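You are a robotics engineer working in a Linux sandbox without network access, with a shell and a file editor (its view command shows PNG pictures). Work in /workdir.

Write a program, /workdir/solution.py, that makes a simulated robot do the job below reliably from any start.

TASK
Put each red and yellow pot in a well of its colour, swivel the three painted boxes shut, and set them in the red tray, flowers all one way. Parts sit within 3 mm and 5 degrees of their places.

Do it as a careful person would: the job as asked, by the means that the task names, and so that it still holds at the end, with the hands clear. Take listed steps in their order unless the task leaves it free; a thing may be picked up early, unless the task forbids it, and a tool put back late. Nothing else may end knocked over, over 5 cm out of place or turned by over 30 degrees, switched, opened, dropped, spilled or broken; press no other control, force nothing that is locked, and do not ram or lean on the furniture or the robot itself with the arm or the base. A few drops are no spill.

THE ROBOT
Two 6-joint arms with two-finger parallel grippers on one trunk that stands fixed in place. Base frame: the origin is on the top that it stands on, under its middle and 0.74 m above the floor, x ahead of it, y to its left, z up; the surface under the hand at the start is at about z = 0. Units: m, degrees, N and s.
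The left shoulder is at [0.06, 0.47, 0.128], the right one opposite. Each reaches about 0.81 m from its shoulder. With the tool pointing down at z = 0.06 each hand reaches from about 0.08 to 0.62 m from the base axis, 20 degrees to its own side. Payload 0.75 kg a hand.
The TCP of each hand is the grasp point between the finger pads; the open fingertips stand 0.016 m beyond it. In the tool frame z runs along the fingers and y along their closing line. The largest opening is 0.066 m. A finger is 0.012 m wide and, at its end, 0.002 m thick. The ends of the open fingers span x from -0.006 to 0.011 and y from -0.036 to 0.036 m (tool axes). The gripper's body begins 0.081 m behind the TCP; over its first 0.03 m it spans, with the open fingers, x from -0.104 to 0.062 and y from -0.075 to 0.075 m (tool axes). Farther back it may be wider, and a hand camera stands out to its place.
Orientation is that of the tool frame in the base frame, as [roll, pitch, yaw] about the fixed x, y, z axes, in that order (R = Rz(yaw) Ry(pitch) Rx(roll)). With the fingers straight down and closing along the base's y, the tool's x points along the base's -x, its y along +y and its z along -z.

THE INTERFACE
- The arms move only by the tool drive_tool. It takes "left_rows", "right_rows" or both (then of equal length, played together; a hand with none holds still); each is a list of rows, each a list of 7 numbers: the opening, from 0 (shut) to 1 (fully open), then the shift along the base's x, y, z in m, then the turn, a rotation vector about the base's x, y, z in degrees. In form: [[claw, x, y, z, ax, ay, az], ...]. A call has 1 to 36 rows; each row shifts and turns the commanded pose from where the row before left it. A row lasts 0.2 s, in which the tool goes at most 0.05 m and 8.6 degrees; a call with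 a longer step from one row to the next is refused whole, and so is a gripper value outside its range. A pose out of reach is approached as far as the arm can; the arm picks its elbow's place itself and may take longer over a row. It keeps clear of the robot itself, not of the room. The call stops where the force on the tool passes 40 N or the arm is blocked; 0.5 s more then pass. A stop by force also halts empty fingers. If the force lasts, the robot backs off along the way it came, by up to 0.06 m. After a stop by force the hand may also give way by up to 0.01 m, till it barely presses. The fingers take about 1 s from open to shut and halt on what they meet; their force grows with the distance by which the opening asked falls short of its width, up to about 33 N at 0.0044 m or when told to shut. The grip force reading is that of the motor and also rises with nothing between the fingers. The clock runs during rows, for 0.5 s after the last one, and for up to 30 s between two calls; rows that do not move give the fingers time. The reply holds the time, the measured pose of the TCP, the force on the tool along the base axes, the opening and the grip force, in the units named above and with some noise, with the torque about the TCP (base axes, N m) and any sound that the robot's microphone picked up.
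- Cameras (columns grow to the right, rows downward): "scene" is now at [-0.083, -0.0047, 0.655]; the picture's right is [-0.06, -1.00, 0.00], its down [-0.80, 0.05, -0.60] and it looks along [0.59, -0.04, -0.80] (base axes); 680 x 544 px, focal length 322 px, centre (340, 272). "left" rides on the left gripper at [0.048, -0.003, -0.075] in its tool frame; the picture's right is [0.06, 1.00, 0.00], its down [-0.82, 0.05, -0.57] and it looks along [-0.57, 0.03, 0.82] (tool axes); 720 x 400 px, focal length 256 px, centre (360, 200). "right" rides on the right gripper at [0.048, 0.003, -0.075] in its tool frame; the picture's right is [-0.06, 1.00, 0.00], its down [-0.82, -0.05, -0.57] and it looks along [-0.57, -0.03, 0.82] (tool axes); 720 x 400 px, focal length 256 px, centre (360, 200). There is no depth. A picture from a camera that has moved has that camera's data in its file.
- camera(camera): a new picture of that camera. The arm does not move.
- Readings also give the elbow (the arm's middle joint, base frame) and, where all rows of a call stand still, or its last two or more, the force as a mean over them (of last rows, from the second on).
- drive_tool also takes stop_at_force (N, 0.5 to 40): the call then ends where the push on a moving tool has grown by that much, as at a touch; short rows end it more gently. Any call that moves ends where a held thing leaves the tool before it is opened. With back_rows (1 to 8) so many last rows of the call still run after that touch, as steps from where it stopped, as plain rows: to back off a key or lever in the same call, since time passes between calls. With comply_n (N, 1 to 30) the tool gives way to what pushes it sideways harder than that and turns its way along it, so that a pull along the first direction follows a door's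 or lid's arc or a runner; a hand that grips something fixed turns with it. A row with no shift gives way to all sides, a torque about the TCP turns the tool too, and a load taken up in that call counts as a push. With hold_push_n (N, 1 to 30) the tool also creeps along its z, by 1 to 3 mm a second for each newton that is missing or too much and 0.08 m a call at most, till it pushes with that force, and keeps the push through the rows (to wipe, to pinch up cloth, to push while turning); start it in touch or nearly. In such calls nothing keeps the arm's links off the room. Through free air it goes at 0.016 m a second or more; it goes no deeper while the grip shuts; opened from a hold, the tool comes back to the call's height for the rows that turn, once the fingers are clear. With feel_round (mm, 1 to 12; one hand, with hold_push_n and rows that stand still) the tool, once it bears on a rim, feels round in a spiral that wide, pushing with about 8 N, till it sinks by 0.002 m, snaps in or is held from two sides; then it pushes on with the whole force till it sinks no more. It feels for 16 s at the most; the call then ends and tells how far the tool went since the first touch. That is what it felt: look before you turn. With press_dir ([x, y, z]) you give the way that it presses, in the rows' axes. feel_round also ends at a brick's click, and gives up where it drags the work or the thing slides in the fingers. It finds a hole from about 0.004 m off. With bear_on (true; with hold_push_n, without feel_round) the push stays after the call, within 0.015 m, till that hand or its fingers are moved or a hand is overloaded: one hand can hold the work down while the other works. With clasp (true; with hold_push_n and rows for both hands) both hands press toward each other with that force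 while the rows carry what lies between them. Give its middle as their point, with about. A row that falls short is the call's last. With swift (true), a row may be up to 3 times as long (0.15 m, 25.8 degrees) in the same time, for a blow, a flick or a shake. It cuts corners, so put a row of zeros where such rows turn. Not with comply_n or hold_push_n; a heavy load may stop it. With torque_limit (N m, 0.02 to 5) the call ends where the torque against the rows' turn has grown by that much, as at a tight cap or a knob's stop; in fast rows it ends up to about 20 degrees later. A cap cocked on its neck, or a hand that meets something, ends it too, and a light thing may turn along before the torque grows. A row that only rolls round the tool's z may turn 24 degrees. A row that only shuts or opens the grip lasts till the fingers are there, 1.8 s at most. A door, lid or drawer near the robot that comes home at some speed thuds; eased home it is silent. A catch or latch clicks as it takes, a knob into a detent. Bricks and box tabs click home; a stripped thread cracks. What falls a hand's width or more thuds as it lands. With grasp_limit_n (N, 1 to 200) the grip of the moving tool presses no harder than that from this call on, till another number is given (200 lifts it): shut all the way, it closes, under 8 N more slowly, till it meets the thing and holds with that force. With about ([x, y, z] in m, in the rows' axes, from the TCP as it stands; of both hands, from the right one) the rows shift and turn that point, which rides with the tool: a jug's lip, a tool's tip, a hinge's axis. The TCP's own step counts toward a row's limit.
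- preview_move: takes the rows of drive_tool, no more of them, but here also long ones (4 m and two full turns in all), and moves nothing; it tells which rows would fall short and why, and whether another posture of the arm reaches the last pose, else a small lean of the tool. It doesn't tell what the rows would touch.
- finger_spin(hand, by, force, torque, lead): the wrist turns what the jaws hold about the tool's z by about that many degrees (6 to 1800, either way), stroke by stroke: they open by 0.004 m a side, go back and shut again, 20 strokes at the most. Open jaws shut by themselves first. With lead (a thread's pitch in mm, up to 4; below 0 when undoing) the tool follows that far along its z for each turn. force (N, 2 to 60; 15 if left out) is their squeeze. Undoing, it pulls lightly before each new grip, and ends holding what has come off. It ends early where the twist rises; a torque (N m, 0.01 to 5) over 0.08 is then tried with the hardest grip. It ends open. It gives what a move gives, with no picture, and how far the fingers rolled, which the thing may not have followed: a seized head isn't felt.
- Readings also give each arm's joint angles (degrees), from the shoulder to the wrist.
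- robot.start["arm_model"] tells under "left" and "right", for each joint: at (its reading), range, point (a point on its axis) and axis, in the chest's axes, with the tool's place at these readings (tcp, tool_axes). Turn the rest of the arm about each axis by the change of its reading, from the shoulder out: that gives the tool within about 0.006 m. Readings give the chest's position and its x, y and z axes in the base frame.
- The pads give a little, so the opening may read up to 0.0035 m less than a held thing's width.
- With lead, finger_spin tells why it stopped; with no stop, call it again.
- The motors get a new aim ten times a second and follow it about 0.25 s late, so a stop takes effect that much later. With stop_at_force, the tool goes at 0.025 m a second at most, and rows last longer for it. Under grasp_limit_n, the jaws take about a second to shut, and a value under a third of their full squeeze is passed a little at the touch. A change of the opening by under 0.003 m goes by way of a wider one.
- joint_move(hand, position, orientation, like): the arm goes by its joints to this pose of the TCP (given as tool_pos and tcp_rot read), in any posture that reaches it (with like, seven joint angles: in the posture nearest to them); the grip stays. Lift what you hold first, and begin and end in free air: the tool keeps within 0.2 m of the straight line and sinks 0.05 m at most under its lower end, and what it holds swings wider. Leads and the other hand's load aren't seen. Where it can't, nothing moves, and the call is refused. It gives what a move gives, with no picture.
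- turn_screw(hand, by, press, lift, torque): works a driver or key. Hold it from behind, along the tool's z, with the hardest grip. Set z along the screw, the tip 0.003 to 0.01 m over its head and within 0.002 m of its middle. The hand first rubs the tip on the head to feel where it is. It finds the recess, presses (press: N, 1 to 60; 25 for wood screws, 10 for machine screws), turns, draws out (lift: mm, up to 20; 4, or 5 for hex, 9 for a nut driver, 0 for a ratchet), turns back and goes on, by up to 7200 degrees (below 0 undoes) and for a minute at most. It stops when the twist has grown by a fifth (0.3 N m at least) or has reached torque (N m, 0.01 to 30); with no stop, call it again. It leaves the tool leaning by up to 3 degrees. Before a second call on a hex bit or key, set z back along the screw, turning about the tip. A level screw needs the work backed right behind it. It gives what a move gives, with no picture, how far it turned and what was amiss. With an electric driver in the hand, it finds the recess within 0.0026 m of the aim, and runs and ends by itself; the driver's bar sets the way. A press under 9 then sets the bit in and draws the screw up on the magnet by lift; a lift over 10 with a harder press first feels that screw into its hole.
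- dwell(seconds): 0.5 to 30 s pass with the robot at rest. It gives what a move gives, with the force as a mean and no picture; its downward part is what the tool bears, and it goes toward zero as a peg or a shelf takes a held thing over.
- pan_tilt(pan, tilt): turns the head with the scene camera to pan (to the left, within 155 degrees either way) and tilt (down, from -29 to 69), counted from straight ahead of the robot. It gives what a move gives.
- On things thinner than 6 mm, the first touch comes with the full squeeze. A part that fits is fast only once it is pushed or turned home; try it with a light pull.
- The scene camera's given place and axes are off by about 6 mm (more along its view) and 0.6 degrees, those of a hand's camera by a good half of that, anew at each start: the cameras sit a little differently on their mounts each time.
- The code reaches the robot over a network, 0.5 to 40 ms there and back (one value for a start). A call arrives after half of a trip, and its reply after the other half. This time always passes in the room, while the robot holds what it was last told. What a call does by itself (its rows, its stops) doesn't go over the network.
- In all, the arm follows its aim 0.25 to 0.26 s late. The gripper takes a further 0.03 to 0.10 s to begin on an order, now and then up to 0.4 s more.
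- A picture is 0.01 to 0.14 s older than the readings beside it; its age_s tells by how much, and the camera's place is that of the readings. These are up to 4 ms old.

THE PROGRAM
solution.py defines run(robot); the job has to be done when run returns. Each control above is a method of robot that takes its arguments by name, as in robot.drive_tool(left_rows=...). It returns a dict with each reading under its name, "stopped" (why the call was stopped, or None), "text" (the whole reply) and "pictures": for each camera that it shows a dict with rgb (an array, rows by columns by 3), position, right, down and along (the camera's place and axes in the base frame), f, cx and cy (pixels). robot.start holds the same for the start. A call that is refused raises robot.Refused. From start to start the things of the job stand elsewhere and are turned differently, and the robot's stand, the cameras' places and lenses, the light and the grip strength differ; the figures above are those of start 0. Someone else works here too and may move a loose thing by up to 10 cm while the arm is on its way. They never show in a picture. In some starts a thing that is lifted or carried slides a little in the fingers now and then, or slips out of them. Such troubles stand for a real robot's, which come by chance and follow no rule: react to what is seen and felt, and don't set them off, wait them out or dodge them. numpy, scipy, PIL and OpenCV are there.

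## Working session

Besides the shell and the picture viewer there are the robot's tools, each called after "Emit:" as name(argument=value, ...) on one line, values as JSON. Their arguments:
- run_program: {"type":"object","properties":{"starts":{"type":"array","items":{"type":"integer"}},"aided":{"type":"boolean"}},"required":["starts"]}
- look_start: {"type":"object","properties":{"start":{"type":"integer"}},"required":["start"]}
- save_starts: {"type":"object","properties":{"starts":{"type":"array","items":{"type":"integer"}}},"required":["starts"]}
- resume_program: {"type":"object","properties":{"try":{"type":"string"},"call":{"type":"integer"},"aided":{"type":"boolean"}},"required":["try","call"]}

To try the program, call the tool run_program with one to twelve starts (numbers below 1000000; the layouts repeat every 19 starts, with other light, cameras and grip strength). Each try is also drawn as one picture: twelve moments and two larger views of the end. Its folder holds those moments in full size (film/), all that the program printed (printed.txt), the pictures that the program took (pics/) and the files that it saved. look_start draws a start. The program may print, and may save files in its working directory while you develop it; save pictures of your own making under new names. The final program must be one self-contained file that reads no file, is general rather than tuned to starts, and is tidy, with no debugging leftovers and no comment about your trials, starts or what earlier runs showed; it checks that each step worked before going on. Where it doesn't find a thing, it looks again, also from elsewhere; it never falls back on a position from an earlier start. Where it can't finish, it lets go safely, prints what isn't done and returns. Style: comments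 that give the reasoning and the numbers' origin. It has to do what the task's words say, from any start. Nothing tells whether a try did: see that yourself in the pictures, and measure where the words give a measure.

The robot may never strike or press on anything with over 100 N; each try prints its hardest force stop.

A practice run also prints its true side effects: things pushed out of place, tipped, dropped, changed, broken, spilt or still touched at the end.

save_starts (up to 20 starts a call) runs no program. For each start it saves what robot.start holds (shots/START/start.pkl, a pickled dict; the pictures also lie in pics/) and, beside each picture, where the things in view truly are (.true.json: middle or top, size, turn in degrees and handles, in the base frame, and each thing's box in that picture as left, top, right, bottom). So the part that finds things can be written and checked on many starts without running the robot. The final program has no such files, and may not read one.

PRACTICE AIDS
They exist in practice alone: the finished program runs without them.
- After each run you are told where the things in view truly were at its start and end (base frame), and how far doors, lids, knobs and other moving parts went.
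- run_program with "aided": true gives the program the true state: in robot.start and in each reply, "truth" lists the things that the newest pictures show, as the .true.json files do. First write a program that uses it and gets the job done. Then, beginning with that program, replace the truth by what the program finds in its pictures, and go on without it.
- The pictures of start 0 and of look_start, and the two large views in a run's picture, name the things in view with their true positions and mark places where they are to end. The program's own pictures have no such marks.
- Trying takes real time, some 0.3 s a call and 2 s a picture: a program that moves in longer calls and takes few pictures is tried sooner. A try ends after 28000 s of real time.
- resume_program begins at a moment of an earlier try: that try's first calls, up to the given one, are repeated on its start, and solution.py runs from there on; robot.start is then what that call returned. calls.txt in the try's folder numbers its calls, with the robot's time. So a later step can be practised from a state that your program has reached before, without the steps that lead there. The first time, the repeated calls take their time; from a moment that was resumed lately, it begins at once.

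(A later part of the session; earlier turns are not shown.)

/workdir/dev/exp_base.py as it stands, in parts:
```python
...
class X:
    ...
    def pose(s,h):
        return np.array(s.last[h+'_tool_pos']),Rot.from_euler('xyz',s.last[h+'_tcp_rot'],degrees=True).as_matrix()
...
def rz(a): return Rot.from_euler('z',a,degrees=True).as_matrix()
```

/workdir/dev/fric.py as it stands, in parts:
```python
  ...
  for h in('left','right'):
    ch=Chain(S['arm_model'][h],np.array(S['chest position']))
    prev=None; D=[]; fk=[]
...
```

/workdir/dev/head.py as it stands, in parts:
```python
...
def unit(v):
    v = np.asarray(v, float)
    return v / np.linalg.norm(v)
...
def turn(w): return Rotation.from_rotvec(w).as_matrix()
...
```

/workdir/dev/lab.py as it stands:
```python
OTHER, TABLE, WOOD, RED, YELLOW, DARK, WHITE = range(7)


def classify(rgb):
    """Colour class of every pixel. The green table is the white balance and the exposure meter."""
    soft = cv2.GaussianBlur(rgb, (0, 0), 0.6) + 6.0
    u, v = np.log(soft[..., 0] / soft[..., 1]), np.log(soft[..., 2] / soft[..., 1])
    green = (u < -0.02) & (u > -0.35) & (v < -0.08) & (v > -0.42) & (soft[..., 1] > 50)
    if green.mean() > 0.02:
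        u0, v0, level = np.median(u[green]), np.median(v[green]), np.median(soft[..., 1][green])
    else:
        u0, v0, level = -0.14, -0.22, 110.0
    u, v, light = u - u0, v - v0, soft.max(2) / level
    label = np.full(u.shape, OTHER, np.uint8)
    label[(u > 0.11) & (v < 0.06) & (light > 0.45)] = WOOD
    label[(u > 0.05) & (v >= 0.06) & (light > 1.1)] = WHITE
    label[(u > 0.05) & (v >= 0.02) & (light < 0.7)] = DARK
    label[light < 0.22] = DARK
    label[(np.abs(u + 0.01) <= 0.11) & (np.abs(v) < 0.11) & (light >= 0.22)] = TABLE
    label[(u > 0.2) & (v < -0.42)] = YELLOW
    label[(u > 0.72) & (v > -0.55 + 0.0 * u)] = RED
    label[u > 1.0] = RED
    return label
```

View /workdir/v/a.png

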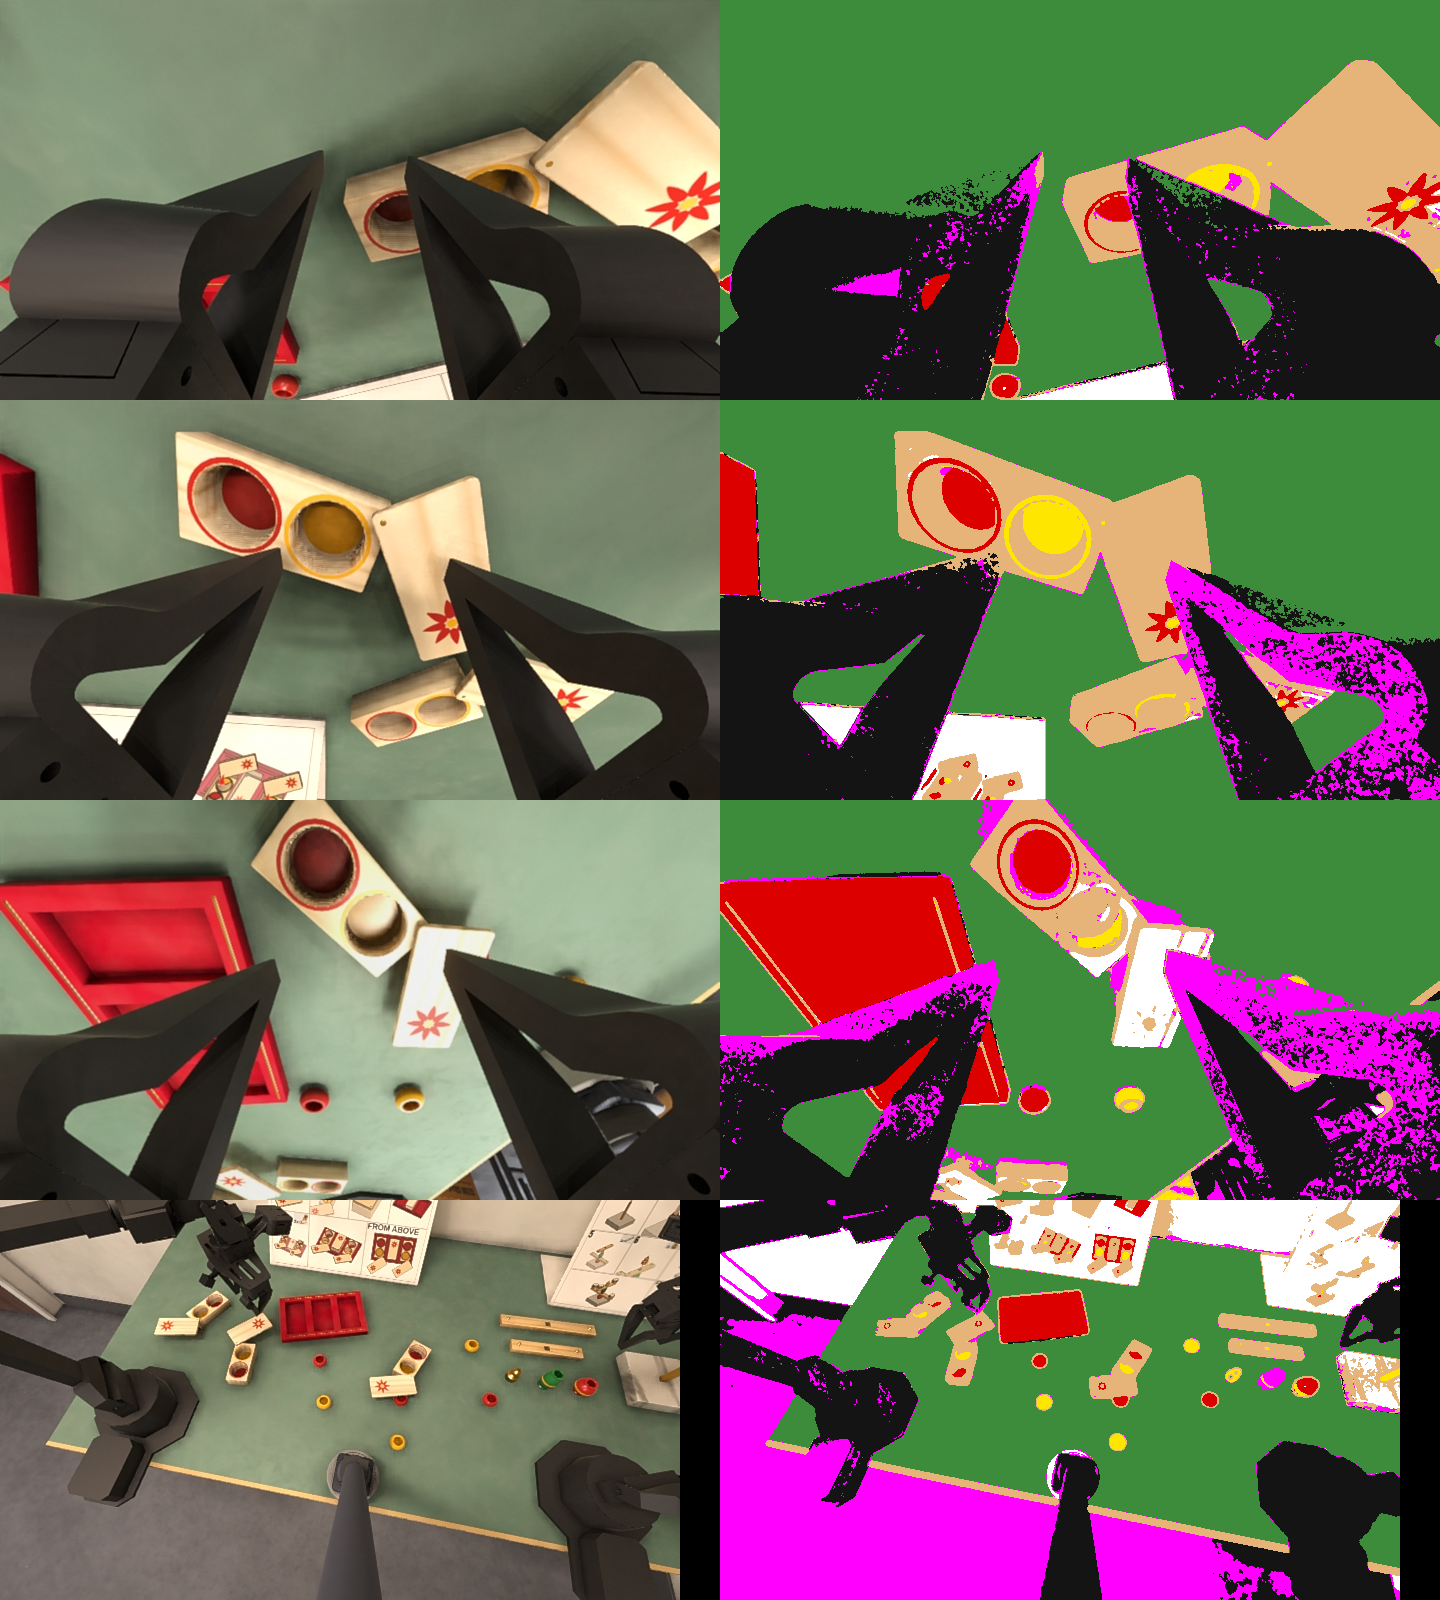

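```bash
cd /workdir; python3 -c "
import cv2,numpy as np,glob
fs=[]
for s in (3,16,8):
    for h in('left','right'):
        f=sorted(glob.glob(f'runs/005_start{s}/{h}*.png')); fs+=f[1::4][:6]
ims=[cv2.resize(cv2.imread(f),None,fx=.5,fy=.5,interpolation=cv2.INTER_AREA) for f in fs]
ims=ims[:len(ims)//4*4]
cv2.imwrite('v/a.png',np.vstack([np.hstack(ims[i:i+4]) for i in range(0,len(ims),4)]))
"
```

```text
(no output)
```

View /workdir/v/a.png

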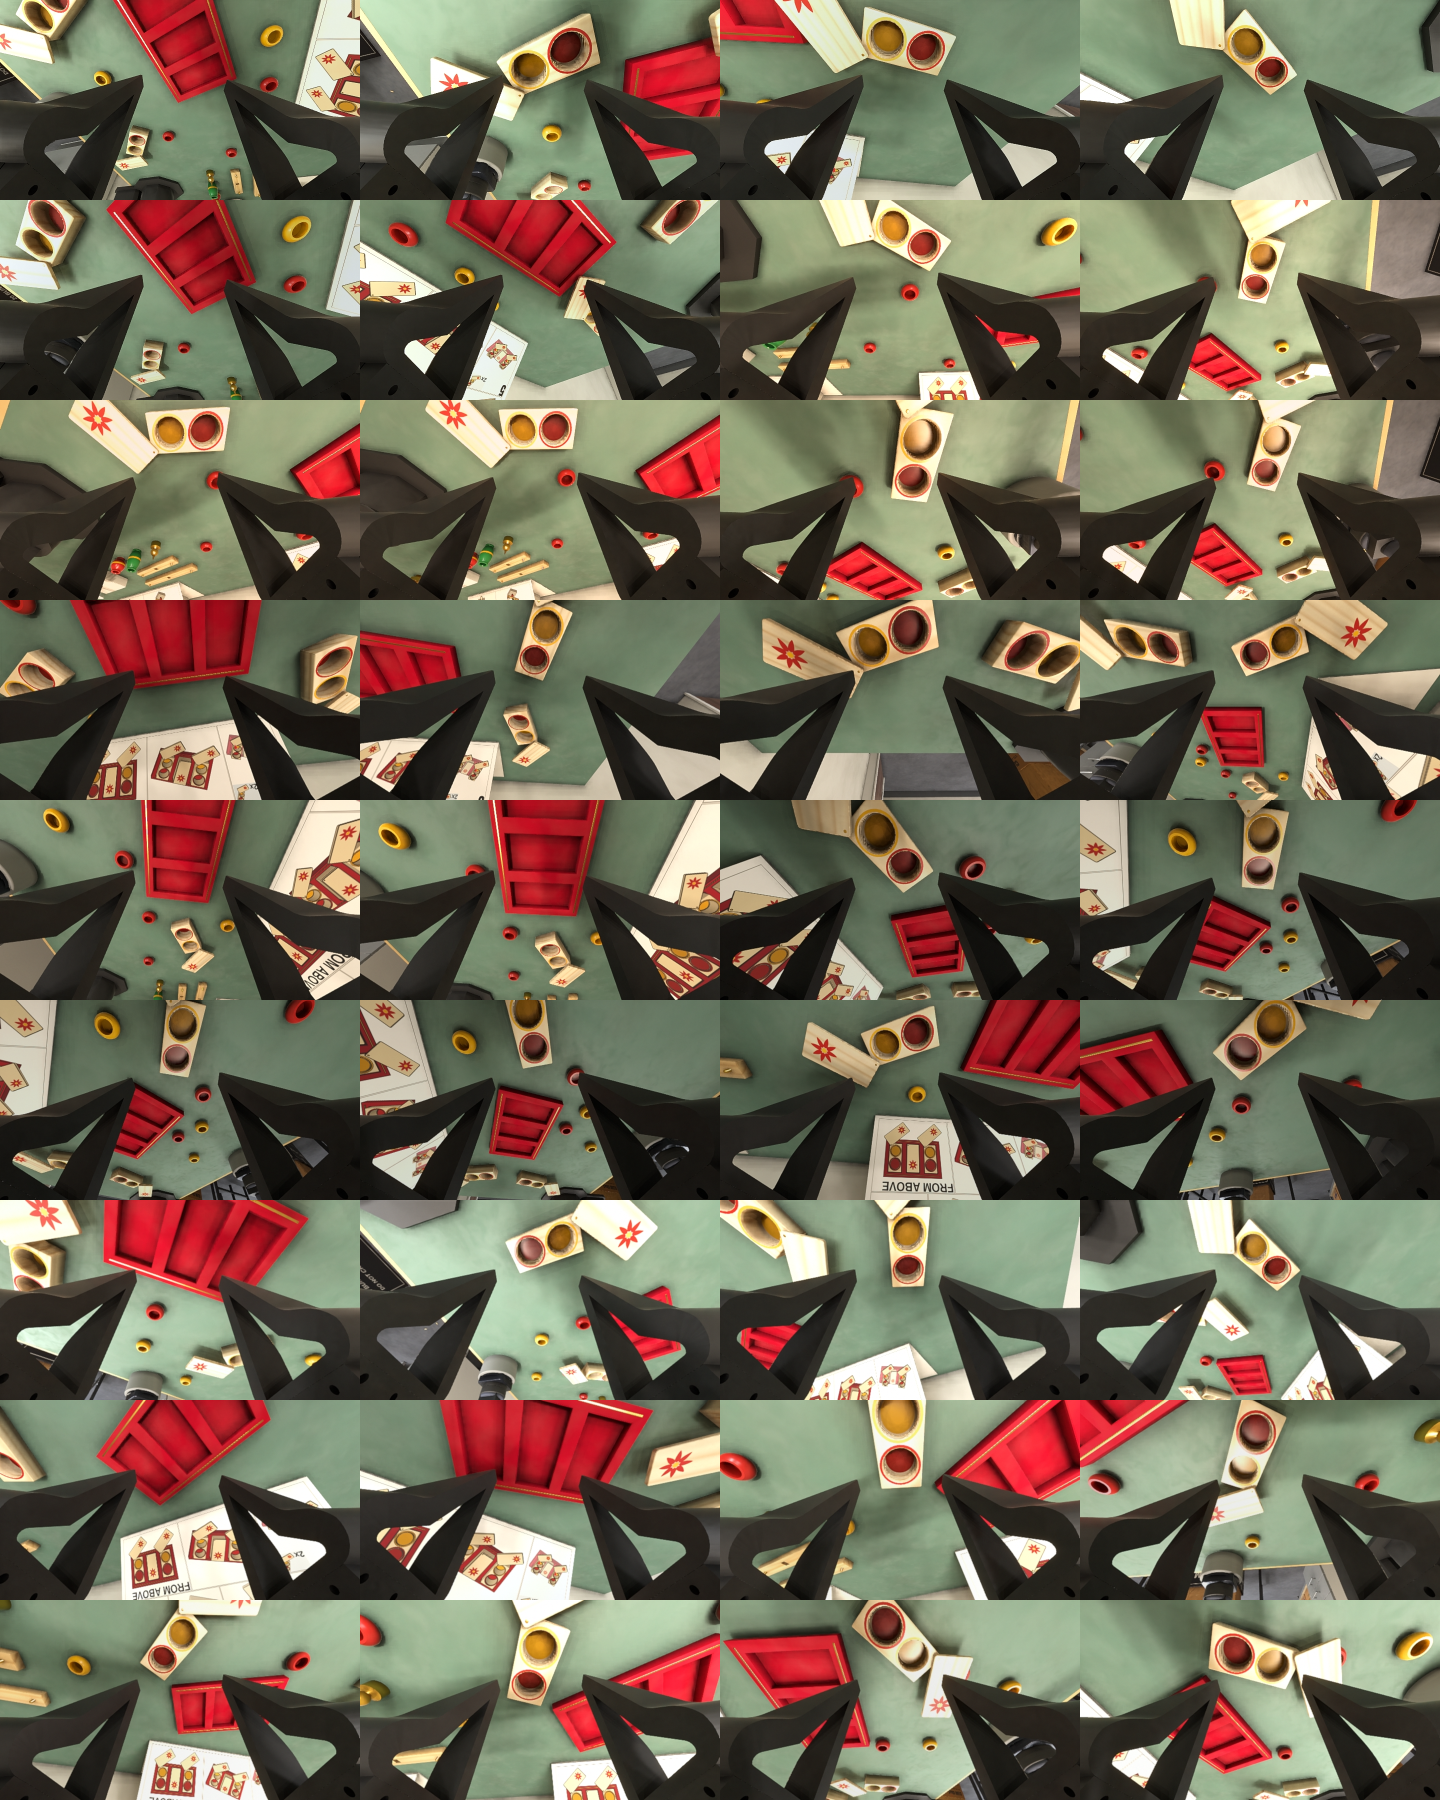

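```bash
cd /workdir/dev; cat > shapes.py <<'E'
# Dimensions of the parts in metres, measured in close pictures. A box's x runs from its yellow
# well to its red one; the lid opens counter-clockwise about the pivot, and its flower ends up at +x.
BOX_HALF = np.array([0.0495, 0.024])
BOX_TOP, LID_TOP = 0.026, 0.033
PIVOT = np.array([-0.045, -0.0195, 0.0])
LID_OPEN = np.radians(130.0)
FLOWER = np.array([0.024, 0.0, LID_TOP])
WELL_X = {RED: 0.022, YELLOW: -0.022}
WELL_R, RING_R, WELL_FLOOR = 0.019, 0.021, 0.005
POT_R, POT_H, MOUTH_R, RIM_R = 0.0165, 0.017, 0.010, 0.013
TRAY_HALF = np.array([0.066, 0.108])               # x along the pockets, y across them
TRAY_TOP, POCKET_FLOOR = 0.016, 0.004
POCKET_HALF = np.array([0.052, 0.0265])
POCKET_Y = (-0.068, 0.0, 0.068)
STRIPE_X, STRIPE_HALF = 0.059, np.array([0.001, 0.098])


def ring(radius, z, count, x=0.0):
    a = np.arange(count) * 2 * np.pi / count
    return np.c_[x + radius * np.cos(a), radius * np.sin(a), np.full(count, z)]


def rectangle(half, z, centre=(0.0, 0.0), corner=0.0):
    """Counter-clockwise corner points; rounded corners get three points each."""
    points = []
    for k, sign in enumerate([(1, 1), (-1, 1), (-1, -1), (1, -1)]):
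        for a in (np.pi / 2 * (k + np.array([0.0, 0.5, 1.0])) if corner else [0.0]):
            points.append(centre + sign * (half - corner) + corner * np.array([np.cos(a), np.sin(a)]))
    return np.c_[points, np.full(len(points), z)]


def prism(half, low, high, corner=0.0):
    return np.vstack([rectangle(half, low, corner=corner), rectangle(half, high, corner=corner)])


def along(polygon, spacing):
    """Points spread along a closed polygon, and the polygon's direction at each."""
    points, directions = [], []
    for a, b in zip(polygon, np.roll(polygon, -1, 0)):
        count = int(round(np.linalg.norm(b - a) / spacing))
        if count:
            points.append(a + (b - a) * ((np.arange(count) + 0.5) / count)[:, None])
            directions.append(np.tile(unit(b - a), (count, 1)))
    if not points:
        return np.zeros((0, 3)), np.zeros((0, 3))
    return np.vstack(points), np.vstack(directions)


def swivel(points, lid):
    """Points of the shut lid, carried round the pivot to the opening angle."""
    return (points - PIVOT) @ rz(lid).T + PIVOT


BODY = prism(BOX_HALF, 0.0, BOX_TOP)
LID = prism(BOX_HALF, BOX_TOP + 0.0003, LID_TOP, corner=0.004)
TRAY = prism(TRAY_HALF, 0.0, TRAY_TOP)
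POT = np.vstack([ring(r, z, 40) for r, z in
                 [(0.012, 0.0), (0.015, 0.003), (0.0163, 0.006), (POT_R, 0.0085), (0.0163, 0.011), (0.015, 0.0145), (RIM_R, POT_H)]])
E
cat > view.py <<'E'
class View:
    """A picture, its colour classes, and the camera's place and axes (rows: right, down, along)."""

    def __init__(self, picture, place=None, axes=None):
        self.rgb = picture["rgb"].astype(np.float32)
        self.label = classify(self.rgb)
        self.f, self.centre = picture["f"], np.array([picture["cx"] - 0.5, picture["cy"] - 0.5])
        self.place = np.array(picture["position"], float) if place is None else place
        if axes is None:
            axes = Rotation.from_matrix([picture["right"], picture["down"], picture["along"]]).as_matrix()
        self.axes = axes

    def pixel(self, seen):
        """Pixels of points given in the camera's frame."""
        return self.centre + self.f * seen[..., :2] / np.maximum(seen[..., 2:], 0.005)

    def project(self, points):
        return self.pixel((points - self.place) @ self.axes.T)

    def lift(self, pixels, z):
        """Where the rays through these pixels meet the level z."""
        rays = np.c_[(np.atleast_2d(pixels) - self.centre) / self.f, np.ones(len(np.atleast_2d(pixels)))] @ self.axes
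        return self.place + rays * ((z - self.place[2]) / np.minimum(rays[:, 2], -1e-3))[:, None]

    def labels(self, pixels):
        rows, cols = self.label.shape
        u, v = np.rint(pixels[..., 0]).astype(int), np.rint(pixels[..., 1]).astype(int)
        inside = (u >= 0) & (u < cols) & (v >= 0) & (v < rows)
        return np.where(inside, self.label[np.clip(v, 0, rows - 1), np.clip(u, 0, cols - 1)], HIDDEN)

    def hide(self, polygon, margin=0):
        mask = np.zeros(self.label.shape, np.uint8)
        corners = np.rint(np.clip(polygon, -5000, 5000)).astype(np.int32)
        cv2.fillPoly(mask, [corners], 1)
        if margin:
            cv2.polylines(mask, [corners], True, 1, 2 * margin + 1)
        self.label[mask > 0] = HIDDEN


def hull(pixels):
    """Indices of the outline of a convex body, counter-clockwise as the picture shows it."""
    return cv2.convexHull(pixels.astype(np.float32), clockwise=True, returnPoints=False).ravel()


def within(polygon, pixels, margin=0.0):
    """Which pixels lie in a convex outline (as hull orders it), widened by the margin."""
    side = np.roll(polygon, -1, 0) - polygon
    outward = np.c_[-side[:, 1], side[:, 0]] / (np.linalg.norm(side, axis=1)[:, None] + 1e-9)
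    return (pixels @ outward.T - (polygon * outward).sum(1) < margin).all(1)


def among(labels, classes):
    table = np.zeros(8, bool)
    table[list(classes)] = True
    return table[labels]


# Kinds of edges: (classes just inside, classes just outside, colour weights of which the inside has more).
PALE = (WOOD, WHITE)
VISIBLE = (OTHER, TABLE, WOOD, RED, YELLOW, DARK, WHITE)
EDGES = {
    "wood": (PALE, (TABLE, RED, DARK, OTHER), None),
    "tray": ((RED,), (TABLE, DARK, OTHER), None),
    "pocket": ((RED, DARK), (RED,), (-1.0, 0.0, 0.0)),
    "stripe": (VISIBLE, (RED,), (0.0, 1.0, 0.0)),
    ("ring", RED): (PALE + (RED,), PALE + (YELLOW,), (1.0, -1.0, 0.0)),
    ("ring", YELLOW): (PALE + (YELLOW,), PALE + (RED,), (0.0, 1.0, -1.0)),
    ("well", RED): (VISIBLE, PALE + (RED,), (-1.0, 1.0, 0.0)),
    ("well", YELLOW): (VISIBLE, PALE + (YELLOW,), (0.0, -1.0, 1.0)),
    ("pot", RED): ((RED,), (TABLE, DARK, OTHER) + PALE, None),
    ("pot", YELLOW): ((YELLOW,), (TABLE, DARK, OTHER, RED) + PALE, None),
    ("mouth", RED): ((RED, DARK, OTHER), (RED,) + PALE, (-1.0, 0.0, 0.0)),
    ("mouth", YELLOW): ((YELLOW, DARK, OTHER, RED), (YELLOW,) + PALE, (-1.0, -1.0, 0.0)),
}


def find_edges(view, pixels, normals, kind, reach):
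    """Offsets (px, along the normals) of the nearest fitting edges; NaN where there is none."""
    inner, outer, weights = EDGES[kind]
    s = np.arange(-reach - 2.5, reach + 2.51, 0.5)
    at = pixels[:, None] + normals[:, None] * s[:, None]
    colour = cv2.remap(view.rgb, at[..., 0].astype(np.float32), at[..., 1].astype(np.float32), cv2.INTER_LINEAR)
    label = view.labels(at)
    step = colour[:, 3:-7] - colour[:, 7:-3]            # across two pixels
    strength = np.linalg.norm(step, axis=2) if weights is None else step @ np.array(weights)
    gap = 5 if weights is None else 2                   # mixed colours reach 2.5 px; painted lines are thinner than that
    count = len(s) - 10
    valid = among(label[:, 5 - gap:5 - gap + count], inner) & among(label[:, 5 + gap:5 + gap + count], outer)
    peak = np.zeros_like(valid)
    peak[:, 1:-1] = (strength[:, 1:-1] >= strength[:, :-2]) & (strength[:, 1:-1] > strength[:, 2:])
    merit = np.where(valid & peak & (strength > 10), np.sqrt(np.abs(strength)) * np.exp(-(s[5:-5] / reach) ** 2), 0.0)
    k = np.clip(merit.argmax(1), 1, count - 2)
    i = np.arange(len(k))
    a, b, c = strength[i, k - 1], strength[i, k], strength[i, k + 1]
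    offset = s[5:-5][k] + 0.25 * (a - c) / np.minimum(a - 2 * b + c, -1e-6)
    return np.where(merit[i, k] > 0, offset, np.nan)


def outline(view, solid, seen, spacing):
    order = hull(view.pixel(seen))
    return along(solid[order], spacing), view.pixel(seen[order])


def box_edges(view, R, t, lid):
    """Groups of (kind, points, directions, on the lid) that the camera can see of a box."""
    def pixels(points, on_lid=False):
        return view.pixel((swivel(points, lid) if on_lid else points) @ R.T + t)

    (points, ways), body = outline(view, BODY, BODY @ R.T + t, 0.003)
    (lid_points, lid_ways), cover = outline(view, LID, swivel(LID, lid) @ R.T + t, 0.003)
    keep = ~within(cover, pixels(points), 0.0 if lid < 0.1 else 2.0)
    groups = [("wood", points[keep], ways[keep], False)]
    keep = ~within(body, pixels(lid_points, True), 0.0 if lid < 0.1 else 2.0)
    groups.append(("wood", lid_points[keep], lid_ways[keep], True))
    for colour, x in WELL_X.items():
        for name, radius in (("ring", RING_R), ("well", WELL_R)):
            points, ways = along(ring(radius, BOX_TOP, 36, x), 0.0035)
            keep = ~within(cover, pixels(points), 3.0)
            groups.append(((name, colour), points[keep], ways[keep], False))
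    return groups


def tray_edges(view, R, t, lid):
    groups = [("tray", *outline(view, TRAY, TRAY @ R.T + t, 0.004)[0], False)]
    groups += [("pocket", *along(rectangle(POCKET_HALF, TRAY_TOP, (0.0, y)), 0.006), False) for y in POCKET_Y]
    groups += [("stripe", *along(rectangle(STRIPE_HALF, TRAY_TOP, (x, 0.0)), 0.008), False) for x in (-STRIPE_X, STRIPE_X)]
    return groups


def pot_edges(colour):
    def edges(view, R, t, lid):
        return [(("pot", colour), *outline(view, POT, POT @ R.T + t, 0.0025)[0], False),
                (("mouth", colour), *along(ring(MOUTH_R, POT_H, 24), 0.0026), False)]
    return edges


class Fit:
    """Slides a shape's edges onto the picture's. pose(x) gives the shape's (R, t, lid) in the camera's frame."""

    def __init__(self, view, edges, pose, guess, spread, reaches=(10, 6, 4, 2.5, 2)):
        guess, spread = np.array(guess, float), np.array(spread, float)
        self.x, self.found, self.share, self.sigma = guess.copy(), 0, 0.0, spread
        self.information = np.diag(spread ** -2.0)
        for reach in reaches:
            if not self.match(view, edges, pose, reach):
                self.found, self.share = 0, 0.0
                return
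            for _ in range(3):
                miss = self.miss(view, pose, self.x)
                J = np.array([self.miss(view, pose, self.x + 1e-5 * e) - miss for e in np.eye(len(guess))]).T / 1e-5
                # Cauchy weights shed wrong edges. Neighbouring edge points err together, by about
                # 0.4 px, so every 5 count as one.
                weight = 1 / (1 + (miss / (0.3 * reach)) ** 2) / (5 * 0.4 ** 2)
                self.information = J.T @ (J * weight[:, None]) + np.diag(spread ** -2.0)
                self.x -= np.linalg.solve(self.information, J.T @ (weight * miss) + (self.x - guess) / spread ** 2)
        self.residual = self.miss(view, pose, self.x)
        self.found = int((np.abs(self.residual) < 1.0).sum())
        self.share = self.found / self.sought
        self.sigma = np.sqrt(np.diag(np.linalg.inv(self.information)))

    def match(self, view, edges, pose, reach):
        R, t, lid = pose(self.x)
        rows, self.sought, self.kinds = [], 0, []
        for kind, points, ways, on_lid in edges(view, R, t, lid):
            if not len(points):
                continue
            a, b = (view.pixel((swivel(p, lid) if on_lid else p) @ R.T + t) for p in (points, points + 1e-4 * ways))
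            way = (b - a) / (np.linalg.norm(b - a, axis=1)[:, None] + 1e-12)
            normals = np.c_[-way[:, 1], way[:, 0]]
            open_ = (view.labels(a + 3 * normals) != HIDDEN) & (view.labels(a - 3 * normals) != HIDDEN)
            offset = find_edges(view, a, normals, kind, reach)
            good = open_ & np.isfinite(offset)
            self.sought += int(open_.sum())
            self.kinds += [kind] * int(good.sum())
            rows.append(np.c_[points, np.full(len(a), on_lid), a + normals * offset[:, None], normals][good])
        self.rows = np.vstack(rows) if rows else np.zeros((0, 8))
        return len(self.rows) >= 8

    def miss(self, view, pose, x):
        R, t, lid = pose(x)
        points = np.where(self.rows[:, 3:4] > 0, swivel(self.rows[:, :3], lid), self.rows[:, :3])
        return ((view.pixel(points @ R.T + t) - self.rows[:, 4:6]) * self.rows[:, 6:8]).sum(1)


def reward(**values):
    names = dict(other=OTHER, table=TABLE, wood=WOOD, red=RED, yellow=YELLOW, dark=DARK, white=WHITE)
    table = np.zeros(8, np.float32)
    for name, value in values.items():
        table[names[name]] = value
    return table


def surround(half, top, gap, spacing):
    """Pairs of points beside a block, at its foot and its top: from any side one of a pair is in view."""
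    points = along(rectangle(half + gap, 0.0), spacing)[0]
    return np.stack([points, points + [0, 0, top]], 1)


def box_probes(lid):
    """Groups of (points, reward of each colour class there, weight) by which a box is recognised."""
    def clear(points, lid_too):
        flat = points.reshape(len(points), -1)[:, :3]
        local = swivel(flat, -lid) if lid_too else flat
        return (np.abs(local[:, :2]) > BOX_HALF + 0.003).any(1)

    wood = reward(wood=1, white=0.6, yellow=0.3, table=-1, red=-0.5)
    beside = reward(wood=-1, white=-0.3, table=1, red=0.6, yellow=0.3, other=0.3, dark=0.2)
    rim = along(rectangle(BOX_HALF - 0.003, BOX_TOP), 0.012)[0]
    cover = np.vstack([along(rectangle(BOX_HALF - 0.003, LID_TOP), 0.012)[0], ring(0.012, LID_TOP, 6, -0.02)])
    around, around_lid = surround(BOX_HALF, BOX_TOP, 0.005, 0.012), surround(BOX_HALF, LID_TOP, 0.005, 0.012)
    around_lid[:, 0, 2] = BOX_TOP if lid > 0.5 else 0.0
    around_lid = swivel(around_lid, lid)
    outside = np.vstack([around[clear(around, True)], around_lid[clear(around_lid, False)]])
    groups = [(np.vstack([rim, swivel(cover, lid)])[:, None], wood, 1.0), (outside, beside, 1.0),
              (swivel(ring(0.0065, 0.0, 8) + FLOWER, lid)[:, None], reward(red=1, wood=0.2, white=0.1, table=-1), 0.25)]
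    for colour, x in WELL_X.items():
        well = np.vstack([ring(0.012, BOX_TOP, 8, x), ring(0.004, BOX_TOP, 3, x)])
        if clear(well, True).all():
            paint = dict(red=1, yellow=-1) if colour == RED else dict(red=-1, yellow=1)
            groups.append((well[:, None], reward(wood=0.3, other=0.3, white=0.2, table=-1, **paint), 0.25))
    return groups


def tray_probes():
    return [(along(rectangle(TRAY_HALF - 0.003, TRAY_TOP), 0.012)[0][:, None], reward(red=1, table=-1, white=-0.5), 1.0),
            (surround(TRAY_HALF, TRAY_TOP, 0.005, 0.012), reward(red=-1, table=1, wood=0.5, other=0.5, dark=0.2), 1.0)]


def pot_probes(colour):
    name, other = ("red", "yellow") if colour == RED else ("yellow", "red")
    inside = np.vstack([ring(0.013, POT_H / 2, 14), ring(0.006, POT_H / 2, 6)])
    outside = np.stack([ring(0.0205, 0.002, 20), ring(0.0205, POT_H - 0.002, 20)], 1)
    return [(inside[:, None], reward(table=-1, white=-0.3, **{name: 1, other: -1}), 1.0),
            (outside, reward(table=1, wood=0.4, other=0.5, dark=0.3, **{name: -1, other: 0.5}), 1.0)]


def rate(view, probes, spots, yaw):
    """How well the picture shows the probed shape at each of the spots (n, 3): 1 at best, 0 if unseen."""
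    total = np.zeros(len(spots))
    middles = (spots - view.place) @ view.axes.T
    for points, table, weight in probes:
        offsets = points @ (view.axes @ rz(yaw)).T
        total += weight * table[view.labels(view.pixel(middles[:, None, None] + offsets))].max(2).mean(1)
    return total / sum(weight for _, _, weight in probes)


def search(view, probes, spots, yaws):
    """For every spot the best rating and the yaw that gives it."""
    ratings = np.array([rate(view, probes, spots, yaw) for yaw in yaws])
    return ratings.max(0), np.asarray(yaws)[ratings.argmax(0)]


def grid(centre, radius, spacing, z=0.0):
    steps = np.arange(-int(radius / spacing), int(radius / spacing) + 1) * spacing
    offsets = np.stack(np.meshgrid(steps, steps), -1).reshape(-1, 2)
    offsets = offsets[np.linalg.norm(offsets, axis=1) <= radius + 1e-9]
    return np.c_[offsets + centre[:2], np.full(len(offsets), z)]
E
sed -i 's/^OTHER, TABLE, WOOD, RED, YELLOW, DARK, WHITE = range(7)/OTHER, TABLE, WOOD, RED, YELLOW, DARK, WHITE, HIDDEN = range(8)/' lab.py
cat > hand.py <<'E'
# The fingers in the tool's frame, measured in the hand cameras' pictures: their ends, and how
# their edges run per metre of height above the end.
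TIP_Z, TIP_NEAR, TIP_FAR, TIP_THICK = 0.016, 0.0088, -0.0017, 0.002
TIP = np.array([(TIP_NEAR + TIP_FAR) / 2, 0.0, TIP_Z])      # midway between the fingertips
OUTER_EDGE, INNER_EDGE = np.array([0.21, 0.42, -1.0]), np.array([-0.365, 0.10, -1.0])


def finger_outline(opening, side):
    """One finger's contour as its camera sees it, from the knuckle round the tip and back."""
    near, far = np.array([TIP_NEAR, opening / 2, TIP_Z]), np.array([TIP_FAR, opening / 2, TIP_Z])
    knuckle = near + [0, 0.0005, 0] + 0.054 * OUTER_EDGE
    points = [knuckle + [0, 0.08, 0], knuckle, near + [0, 0.0005, 0], near, far, far + 0.085 * INNER_EDGE,
              far + 0.085 * INNER_EDGE + [0, 0.2, 0]]
    return np.array(points) * [1, side, 1]


def locate_mount(view, place, axes, opening):
    """The hand camera's true place in the tool's frame, from the open fingertips in its picture."""
    light = cv2.GaussianBlur(view.rgb.max(2), (0, 0), 0.7)
    points, normals = [], []
    for side in (-1, 1):
        _, knuckle, outer, near, far, root, _ = finger_outline(opening, side)
        for a, b in ((outer + 0.25 * (knuckle - outer), outer), (near, far), (far, far + 0.15 * (root - far))):
            line = a + (b - a) * np.linspace(0.1, 0.9, 12)[:, None]
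            way = unit(np.diff(view.pixel((np.array([a, b]) - place) @ axes.T), axis=0)[0])
            points.append(line)
            normals.append(np.tile(side * np.array([-way[1], way[0]]), (12, 1)))
    points, normals = np.vstack(points), np.vstack(normals)

    def contrast(shifts, gap):
        at = view.pixel((points - place - shifts[:, None]) @ axes.T)
        outside, inside = (map_coordinates(light, (at + s * gap * normals)[..., ::-1].transpose(2, 0, 1), order=1)
                           for s in (1, -1))
        return np.tanh(np.log((outside + 5) / (inside + 5)) / 1.5).mean(1)

    best = np.zeros(3)
    for radius, gap in ((0.012, 3.0), (0.002, 1.2), (0.0004, 0.8)):     # the mount is off by a few millimetres
        steps = np.linspace(-radius, radius, 17)
        shifts = best + np.stack(np.meshgrid(steps, steps, steps), -1).reshape(-1, 3)
        ratings = contrast(shifts, gap)
        best = shifts[ratings.argmax()]
    return place + best, ratings.max()
E
cat > lib.py <<'E'
import os
for _f in ['head','kin','lab','shapes','view','hand']: exec(open(f'/workdir/dev/{_f}.py').read())
np.set_printoptions(precision=2,suppress=True,linewidth=170)
def tool(r,h): return np.array(r[h+'_tool_pos']),Rotation.from_euler('xyz',r[h+'_tcp_rot'],degrees=True).as_matrix()
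def mount(r,h):
    v=View(r['pictures'][h]); p,R=tool(r,h); return R.T@(v.place-p), v.axes@R
def mosaic(ims,n,f='/workdir/v/a.png'):
    ims=list(ims)
    while len(ims)%n: ims.append(ims[0]*0)
    cv2.imwrite(f,np.vstack([np.hstack(ims[i:i+n]) for i in range(0,len(ims),n)]))
E
cat > t_mount.py <<'E'
exec(open('lib.py').read())
ims=[];D=[]
for i in range(19):
    S=pickle.load(open(f'../shots/{i}/start.pkl','rb'))
    for h in('left','right'):
        v=View(S['pictures'][h]); c,A=mount(S,h); c2,q=locate_mount(v,c,A,S[h+'_opening'])
        D.append(np.r_[(c2-c)*1000,q])
        im=cv2.resize(v.rgb.astype('u1')[...,::-1],None,fx=2,fy=2,interpolation=cv2.INTER_CUBIC)
        for s in(-1,1): cv2.polylines(im,[np.rint((v.pixel((finger_outline(S[h+'_opening'],s)-c2)@A.T)*2+.5)*16).astype('i4')],True,(0,255,0),1,cv2.LINE_AA,4)
        ims.append(im[260:400,480:980])
        if i==0 and h=='left': big=im
D=np.array(D);print(D.mean(0),D.std(0),D.min(0),D.max(0))
mosaic(ims[:24],3); a=cv2.imread('../v/a.png'); cv2.imwrite('../v/a.png',np.vstack([a,np.pad(big[240:],((0,0),(0,60),(0,0)))]))
E
time python3 t_mount.py
```

```text
[-0.29 -0.2   0.93  0.34] [2.42 1.9  3.51 0.05] [-4.85 -3.35 -5.    0.22] [6.1  3.7  8.15 0.51]
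real	0m11.333s
user	0m10.087s
sys	0m0.891s
```

View /workdir/v/a.png

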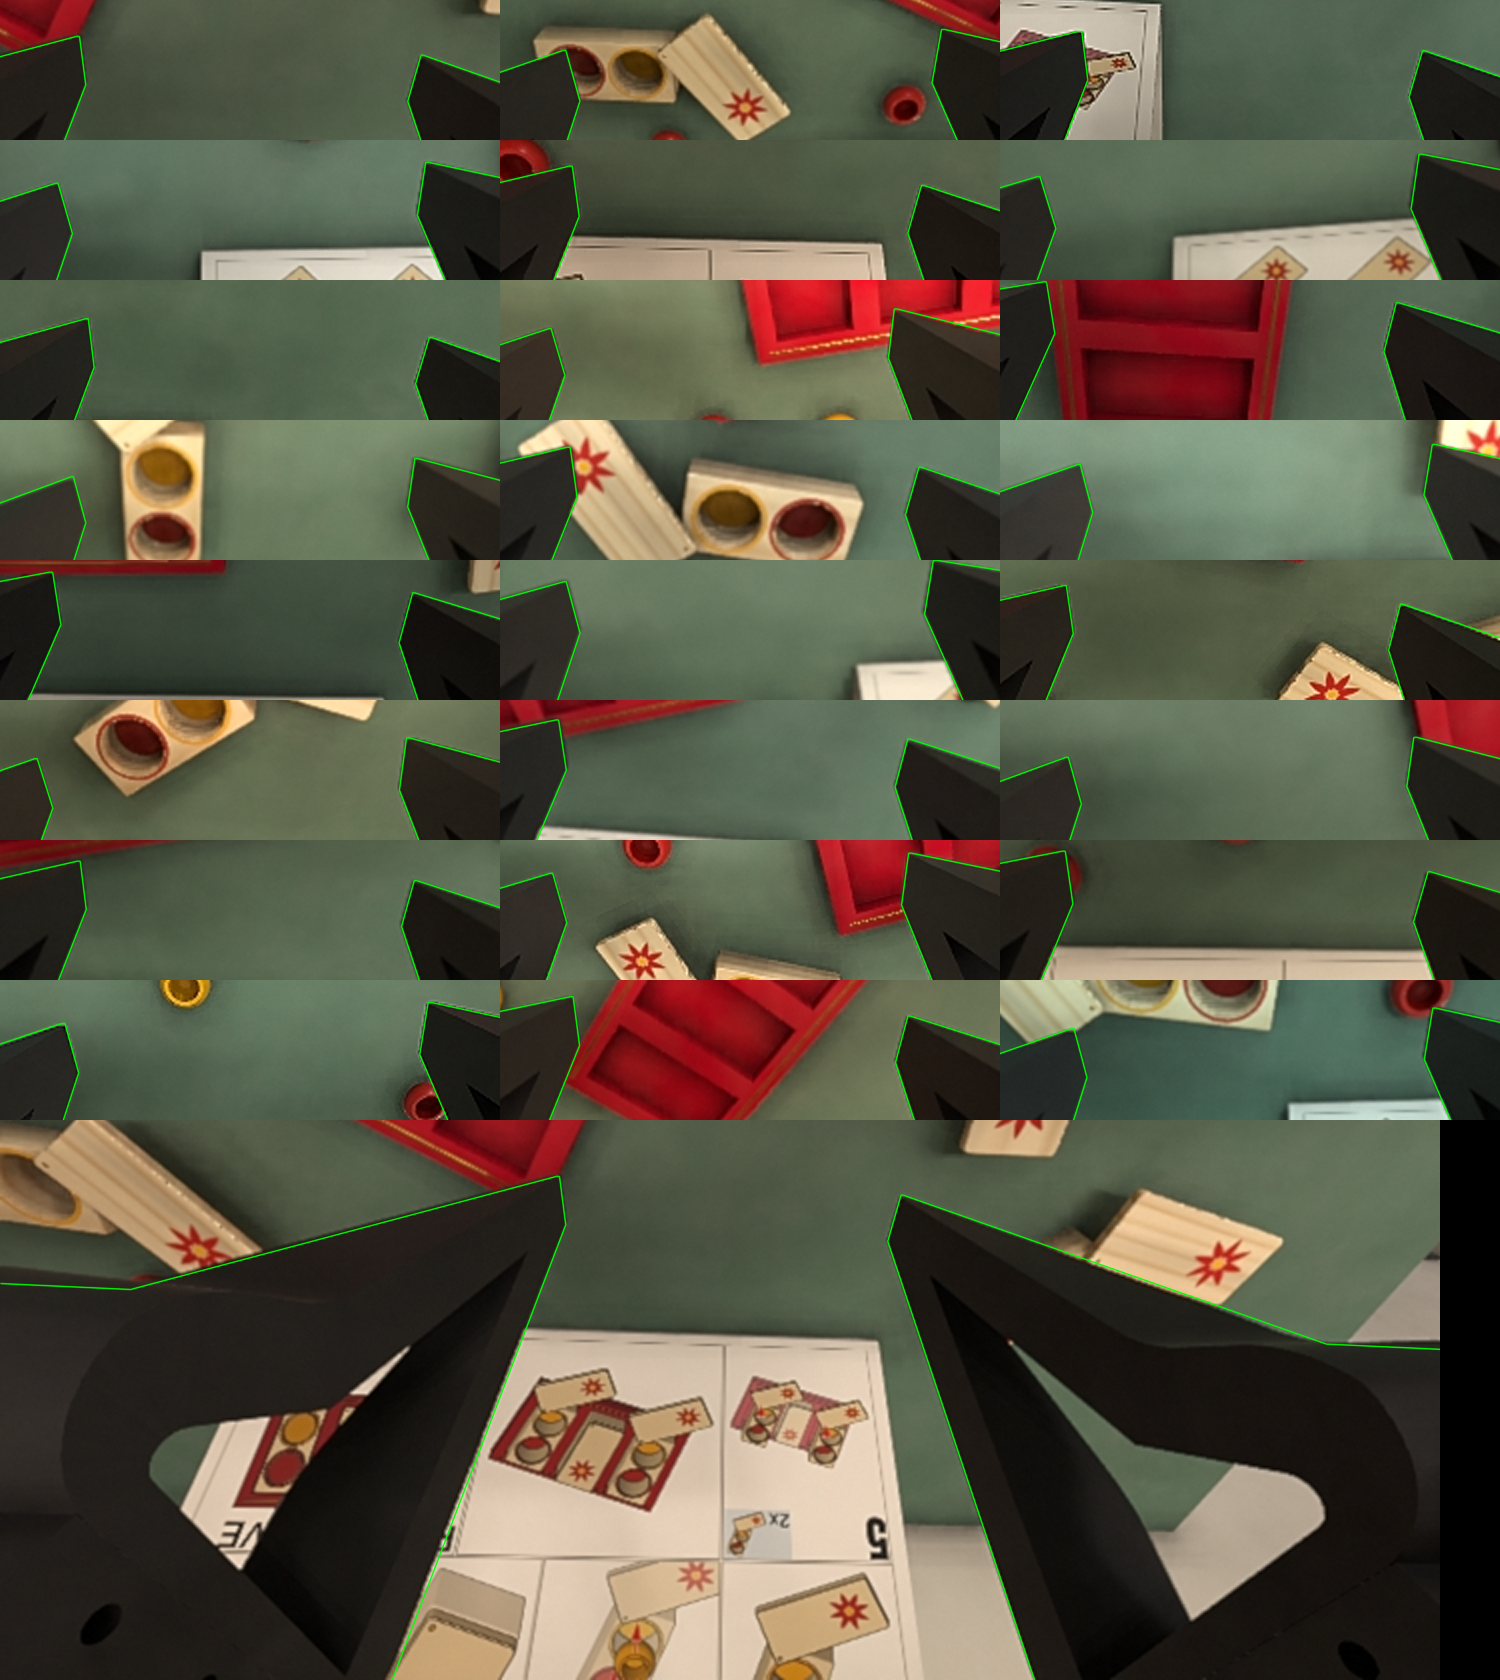

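```bash
cd /workdir/dev; cat > t_fit.py <<'E'
exec(open('lib.py').read())
real=[0,1,3,4,5,6]
def handview(r,h,m):
    p,R=tool(r,h); v=View(r['pictures'][h],p+R@m[0],m[1]@R.T)
    for s in(-1,1): v.hide(v.pixel((finger_outline(r[h+'_opening'],s)-m[0])@m[1].T),4)
    return v
def dataset(runs):
  out=[]
  for run in runs:
    log=pickle.load(open(f'../runs/{run}/log.pkl','rb')); S=log[0][1]; M={}
    for h in('left','right'):
        c,A=mount(S,h); M[h]=(locate_mount(View(S['pictures'][h]),c,A,S[h+'_opening'])[0],A)
    for tag,r,cmd in log[1:]:
        for h in('left','right'):
            if h in r.get('pictures',{}):
                p,R=tool(r,h); v=handview(r,h,M[h])
                T=[t for t in r['truth'] if 'pine' in t['name'] or 'tray' in t['name']]
                if not T: continue
                t=min(T,key=lambda t:np.linalg.norm(np.array(t['centre'][:2])-p[:2]))
                if np.linalg.norm(np.array(t['centre'][:2])-p[:2])>0.06: continue
                tray='tray' in t['name']; yaw=np.radians(t['yaw']+(90 if tray else 0))
                sp=grid(np.array(t['centre']),0.035,0.003)
                rt,yw=search(v,tray_probes() if tray else box_probes(LID_OPEN),sp,yaw+np.radians(np.arange(-12,13,3)))
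                k=rt.argmax()
                out.append(dict(run=run,tag=tag,h=h,r={a:b for a,b in r.items() if a!='pictures'},v=v,t=t,tray=tray,x0=np.r_[sp[k,:2],yw[k]],rate=rt[k],M=M[h],S={a:b for a,b in S.items() if a!='pictures'}))
  return out
def posefn(d):
    v=d['v']; p,R=tool(d['r'],d['h'])
    def pose(x):
        E=turn([x[5],x[6],0]); C=p+[0,0,x[4]]+E@(v.place-p); A=v.axes@E.T
        return A@rz(x[2]),A@(np.r_[x[:2],0]-C),x[3]
    return pose
def dofit(d,x0=None,reaches=(14,10,6,4,2.5,2)):
    F=Fit(d['v'],tray_edges if d['tray'] else box_edges,posefn(d),np.r_[d['x0'],LID_OPEN,0,0,0] if x0 is None else x0,[.02,.02,.2,.02,.015,.07,.07],reaches)
    return F
def draw(d,F):
    im=d['v'].rgb.astype('u1')[...,::-1].copy(); R,t,lid=posefn(d)(F.x)
    for kind,pts,w,ol in (tray_edges if d['tray'] else box_edges)(d['v'],R,t,lid):
        for u in d['v'].pixel((swivel(pts,lid) if ol else pts)@R.T+t): cv2.circle(im,tuple(np.rint(u*16).astype(int)),12,(255,0,0),-1,cv2.LINE_AA,4)
    return im
if __name__=='__main__':
    D=dataset(['005_start3','005_start16','005_start8'])
    ims=[]
    for d in D:
        F=dofit(d); d['x']=F.x; d['share']=F.share; d['sigma']=F.sigma
        ims.append(draw(d,F)[:260,120:620])
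    print(np.array([d['share'] for d in D]), np.array([d['rate'] for d in D]))
    mosaic(ims[::11],3)
    pickle.dump([{k:v for k,v in d.items() if k!='v'} for d in D],open('/tmp/fits.pkl','wb'))
    # mean textures
    def tex(tray,z,lid=False):
        acc=[];H=(0.075,0.115) if tray else (0.056,0.03); res=0.0002 if not tray else 0.0003
        gx,gy=np.meshgrid(np.arange(-H[0],H[0],res),np.arange(-H[1],H[1],res)); P=np.stack([gx,gy,gx*0+z],-1)
        for d in D:
            if d['tray']!=tray or d['share']<0.45: continue
            R,t,l=posefn(d)(d['x']); u=d['v'].pixel((swivel(P,l) if lid else P)@R.T+t).astype('f4')
            a=cv2.remap(d['v'].rgb,u[...,0],u[...,1],cv2.INTER_LINEAR); a[d['v'].labels(u)==HIDDEN]=np.nan; acc.append(a.astype('f2'))
        return np.nan_to_num(np.nanmean(np.array(acc),0,dtype='f4'))[...,::-1].astype('u1')
    a=np.vstack([tex(False,BOX_TOP),tex(False,LID_TOP,True)]); b=tex(True,TRAY_TOP)
    cv2.imwrite('../v/b.png',np.hstack([np.pad(a,((0,len(b)-len(a)),(0,0),(0,0))),b]))
E
time python3 t_fit.py
```

```text
Traceback (most recent call last):
  File "/workdir/dev/t_fit.py", line 42, in <module>
    D=dataset(['005_start3','005_start16','005_start8'])
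  File "/workdir/dev/t_fit.py", line 16, in dataset
    p,R=tool(r,h); v=handview(r,h,M[h])
        ~~~~^^^^^
  File "<string>", line 4, in tool
KeyError: 'left_tool_pos'

real	0m0.928s
user	0m0.908s
sys	0m0.191s
```

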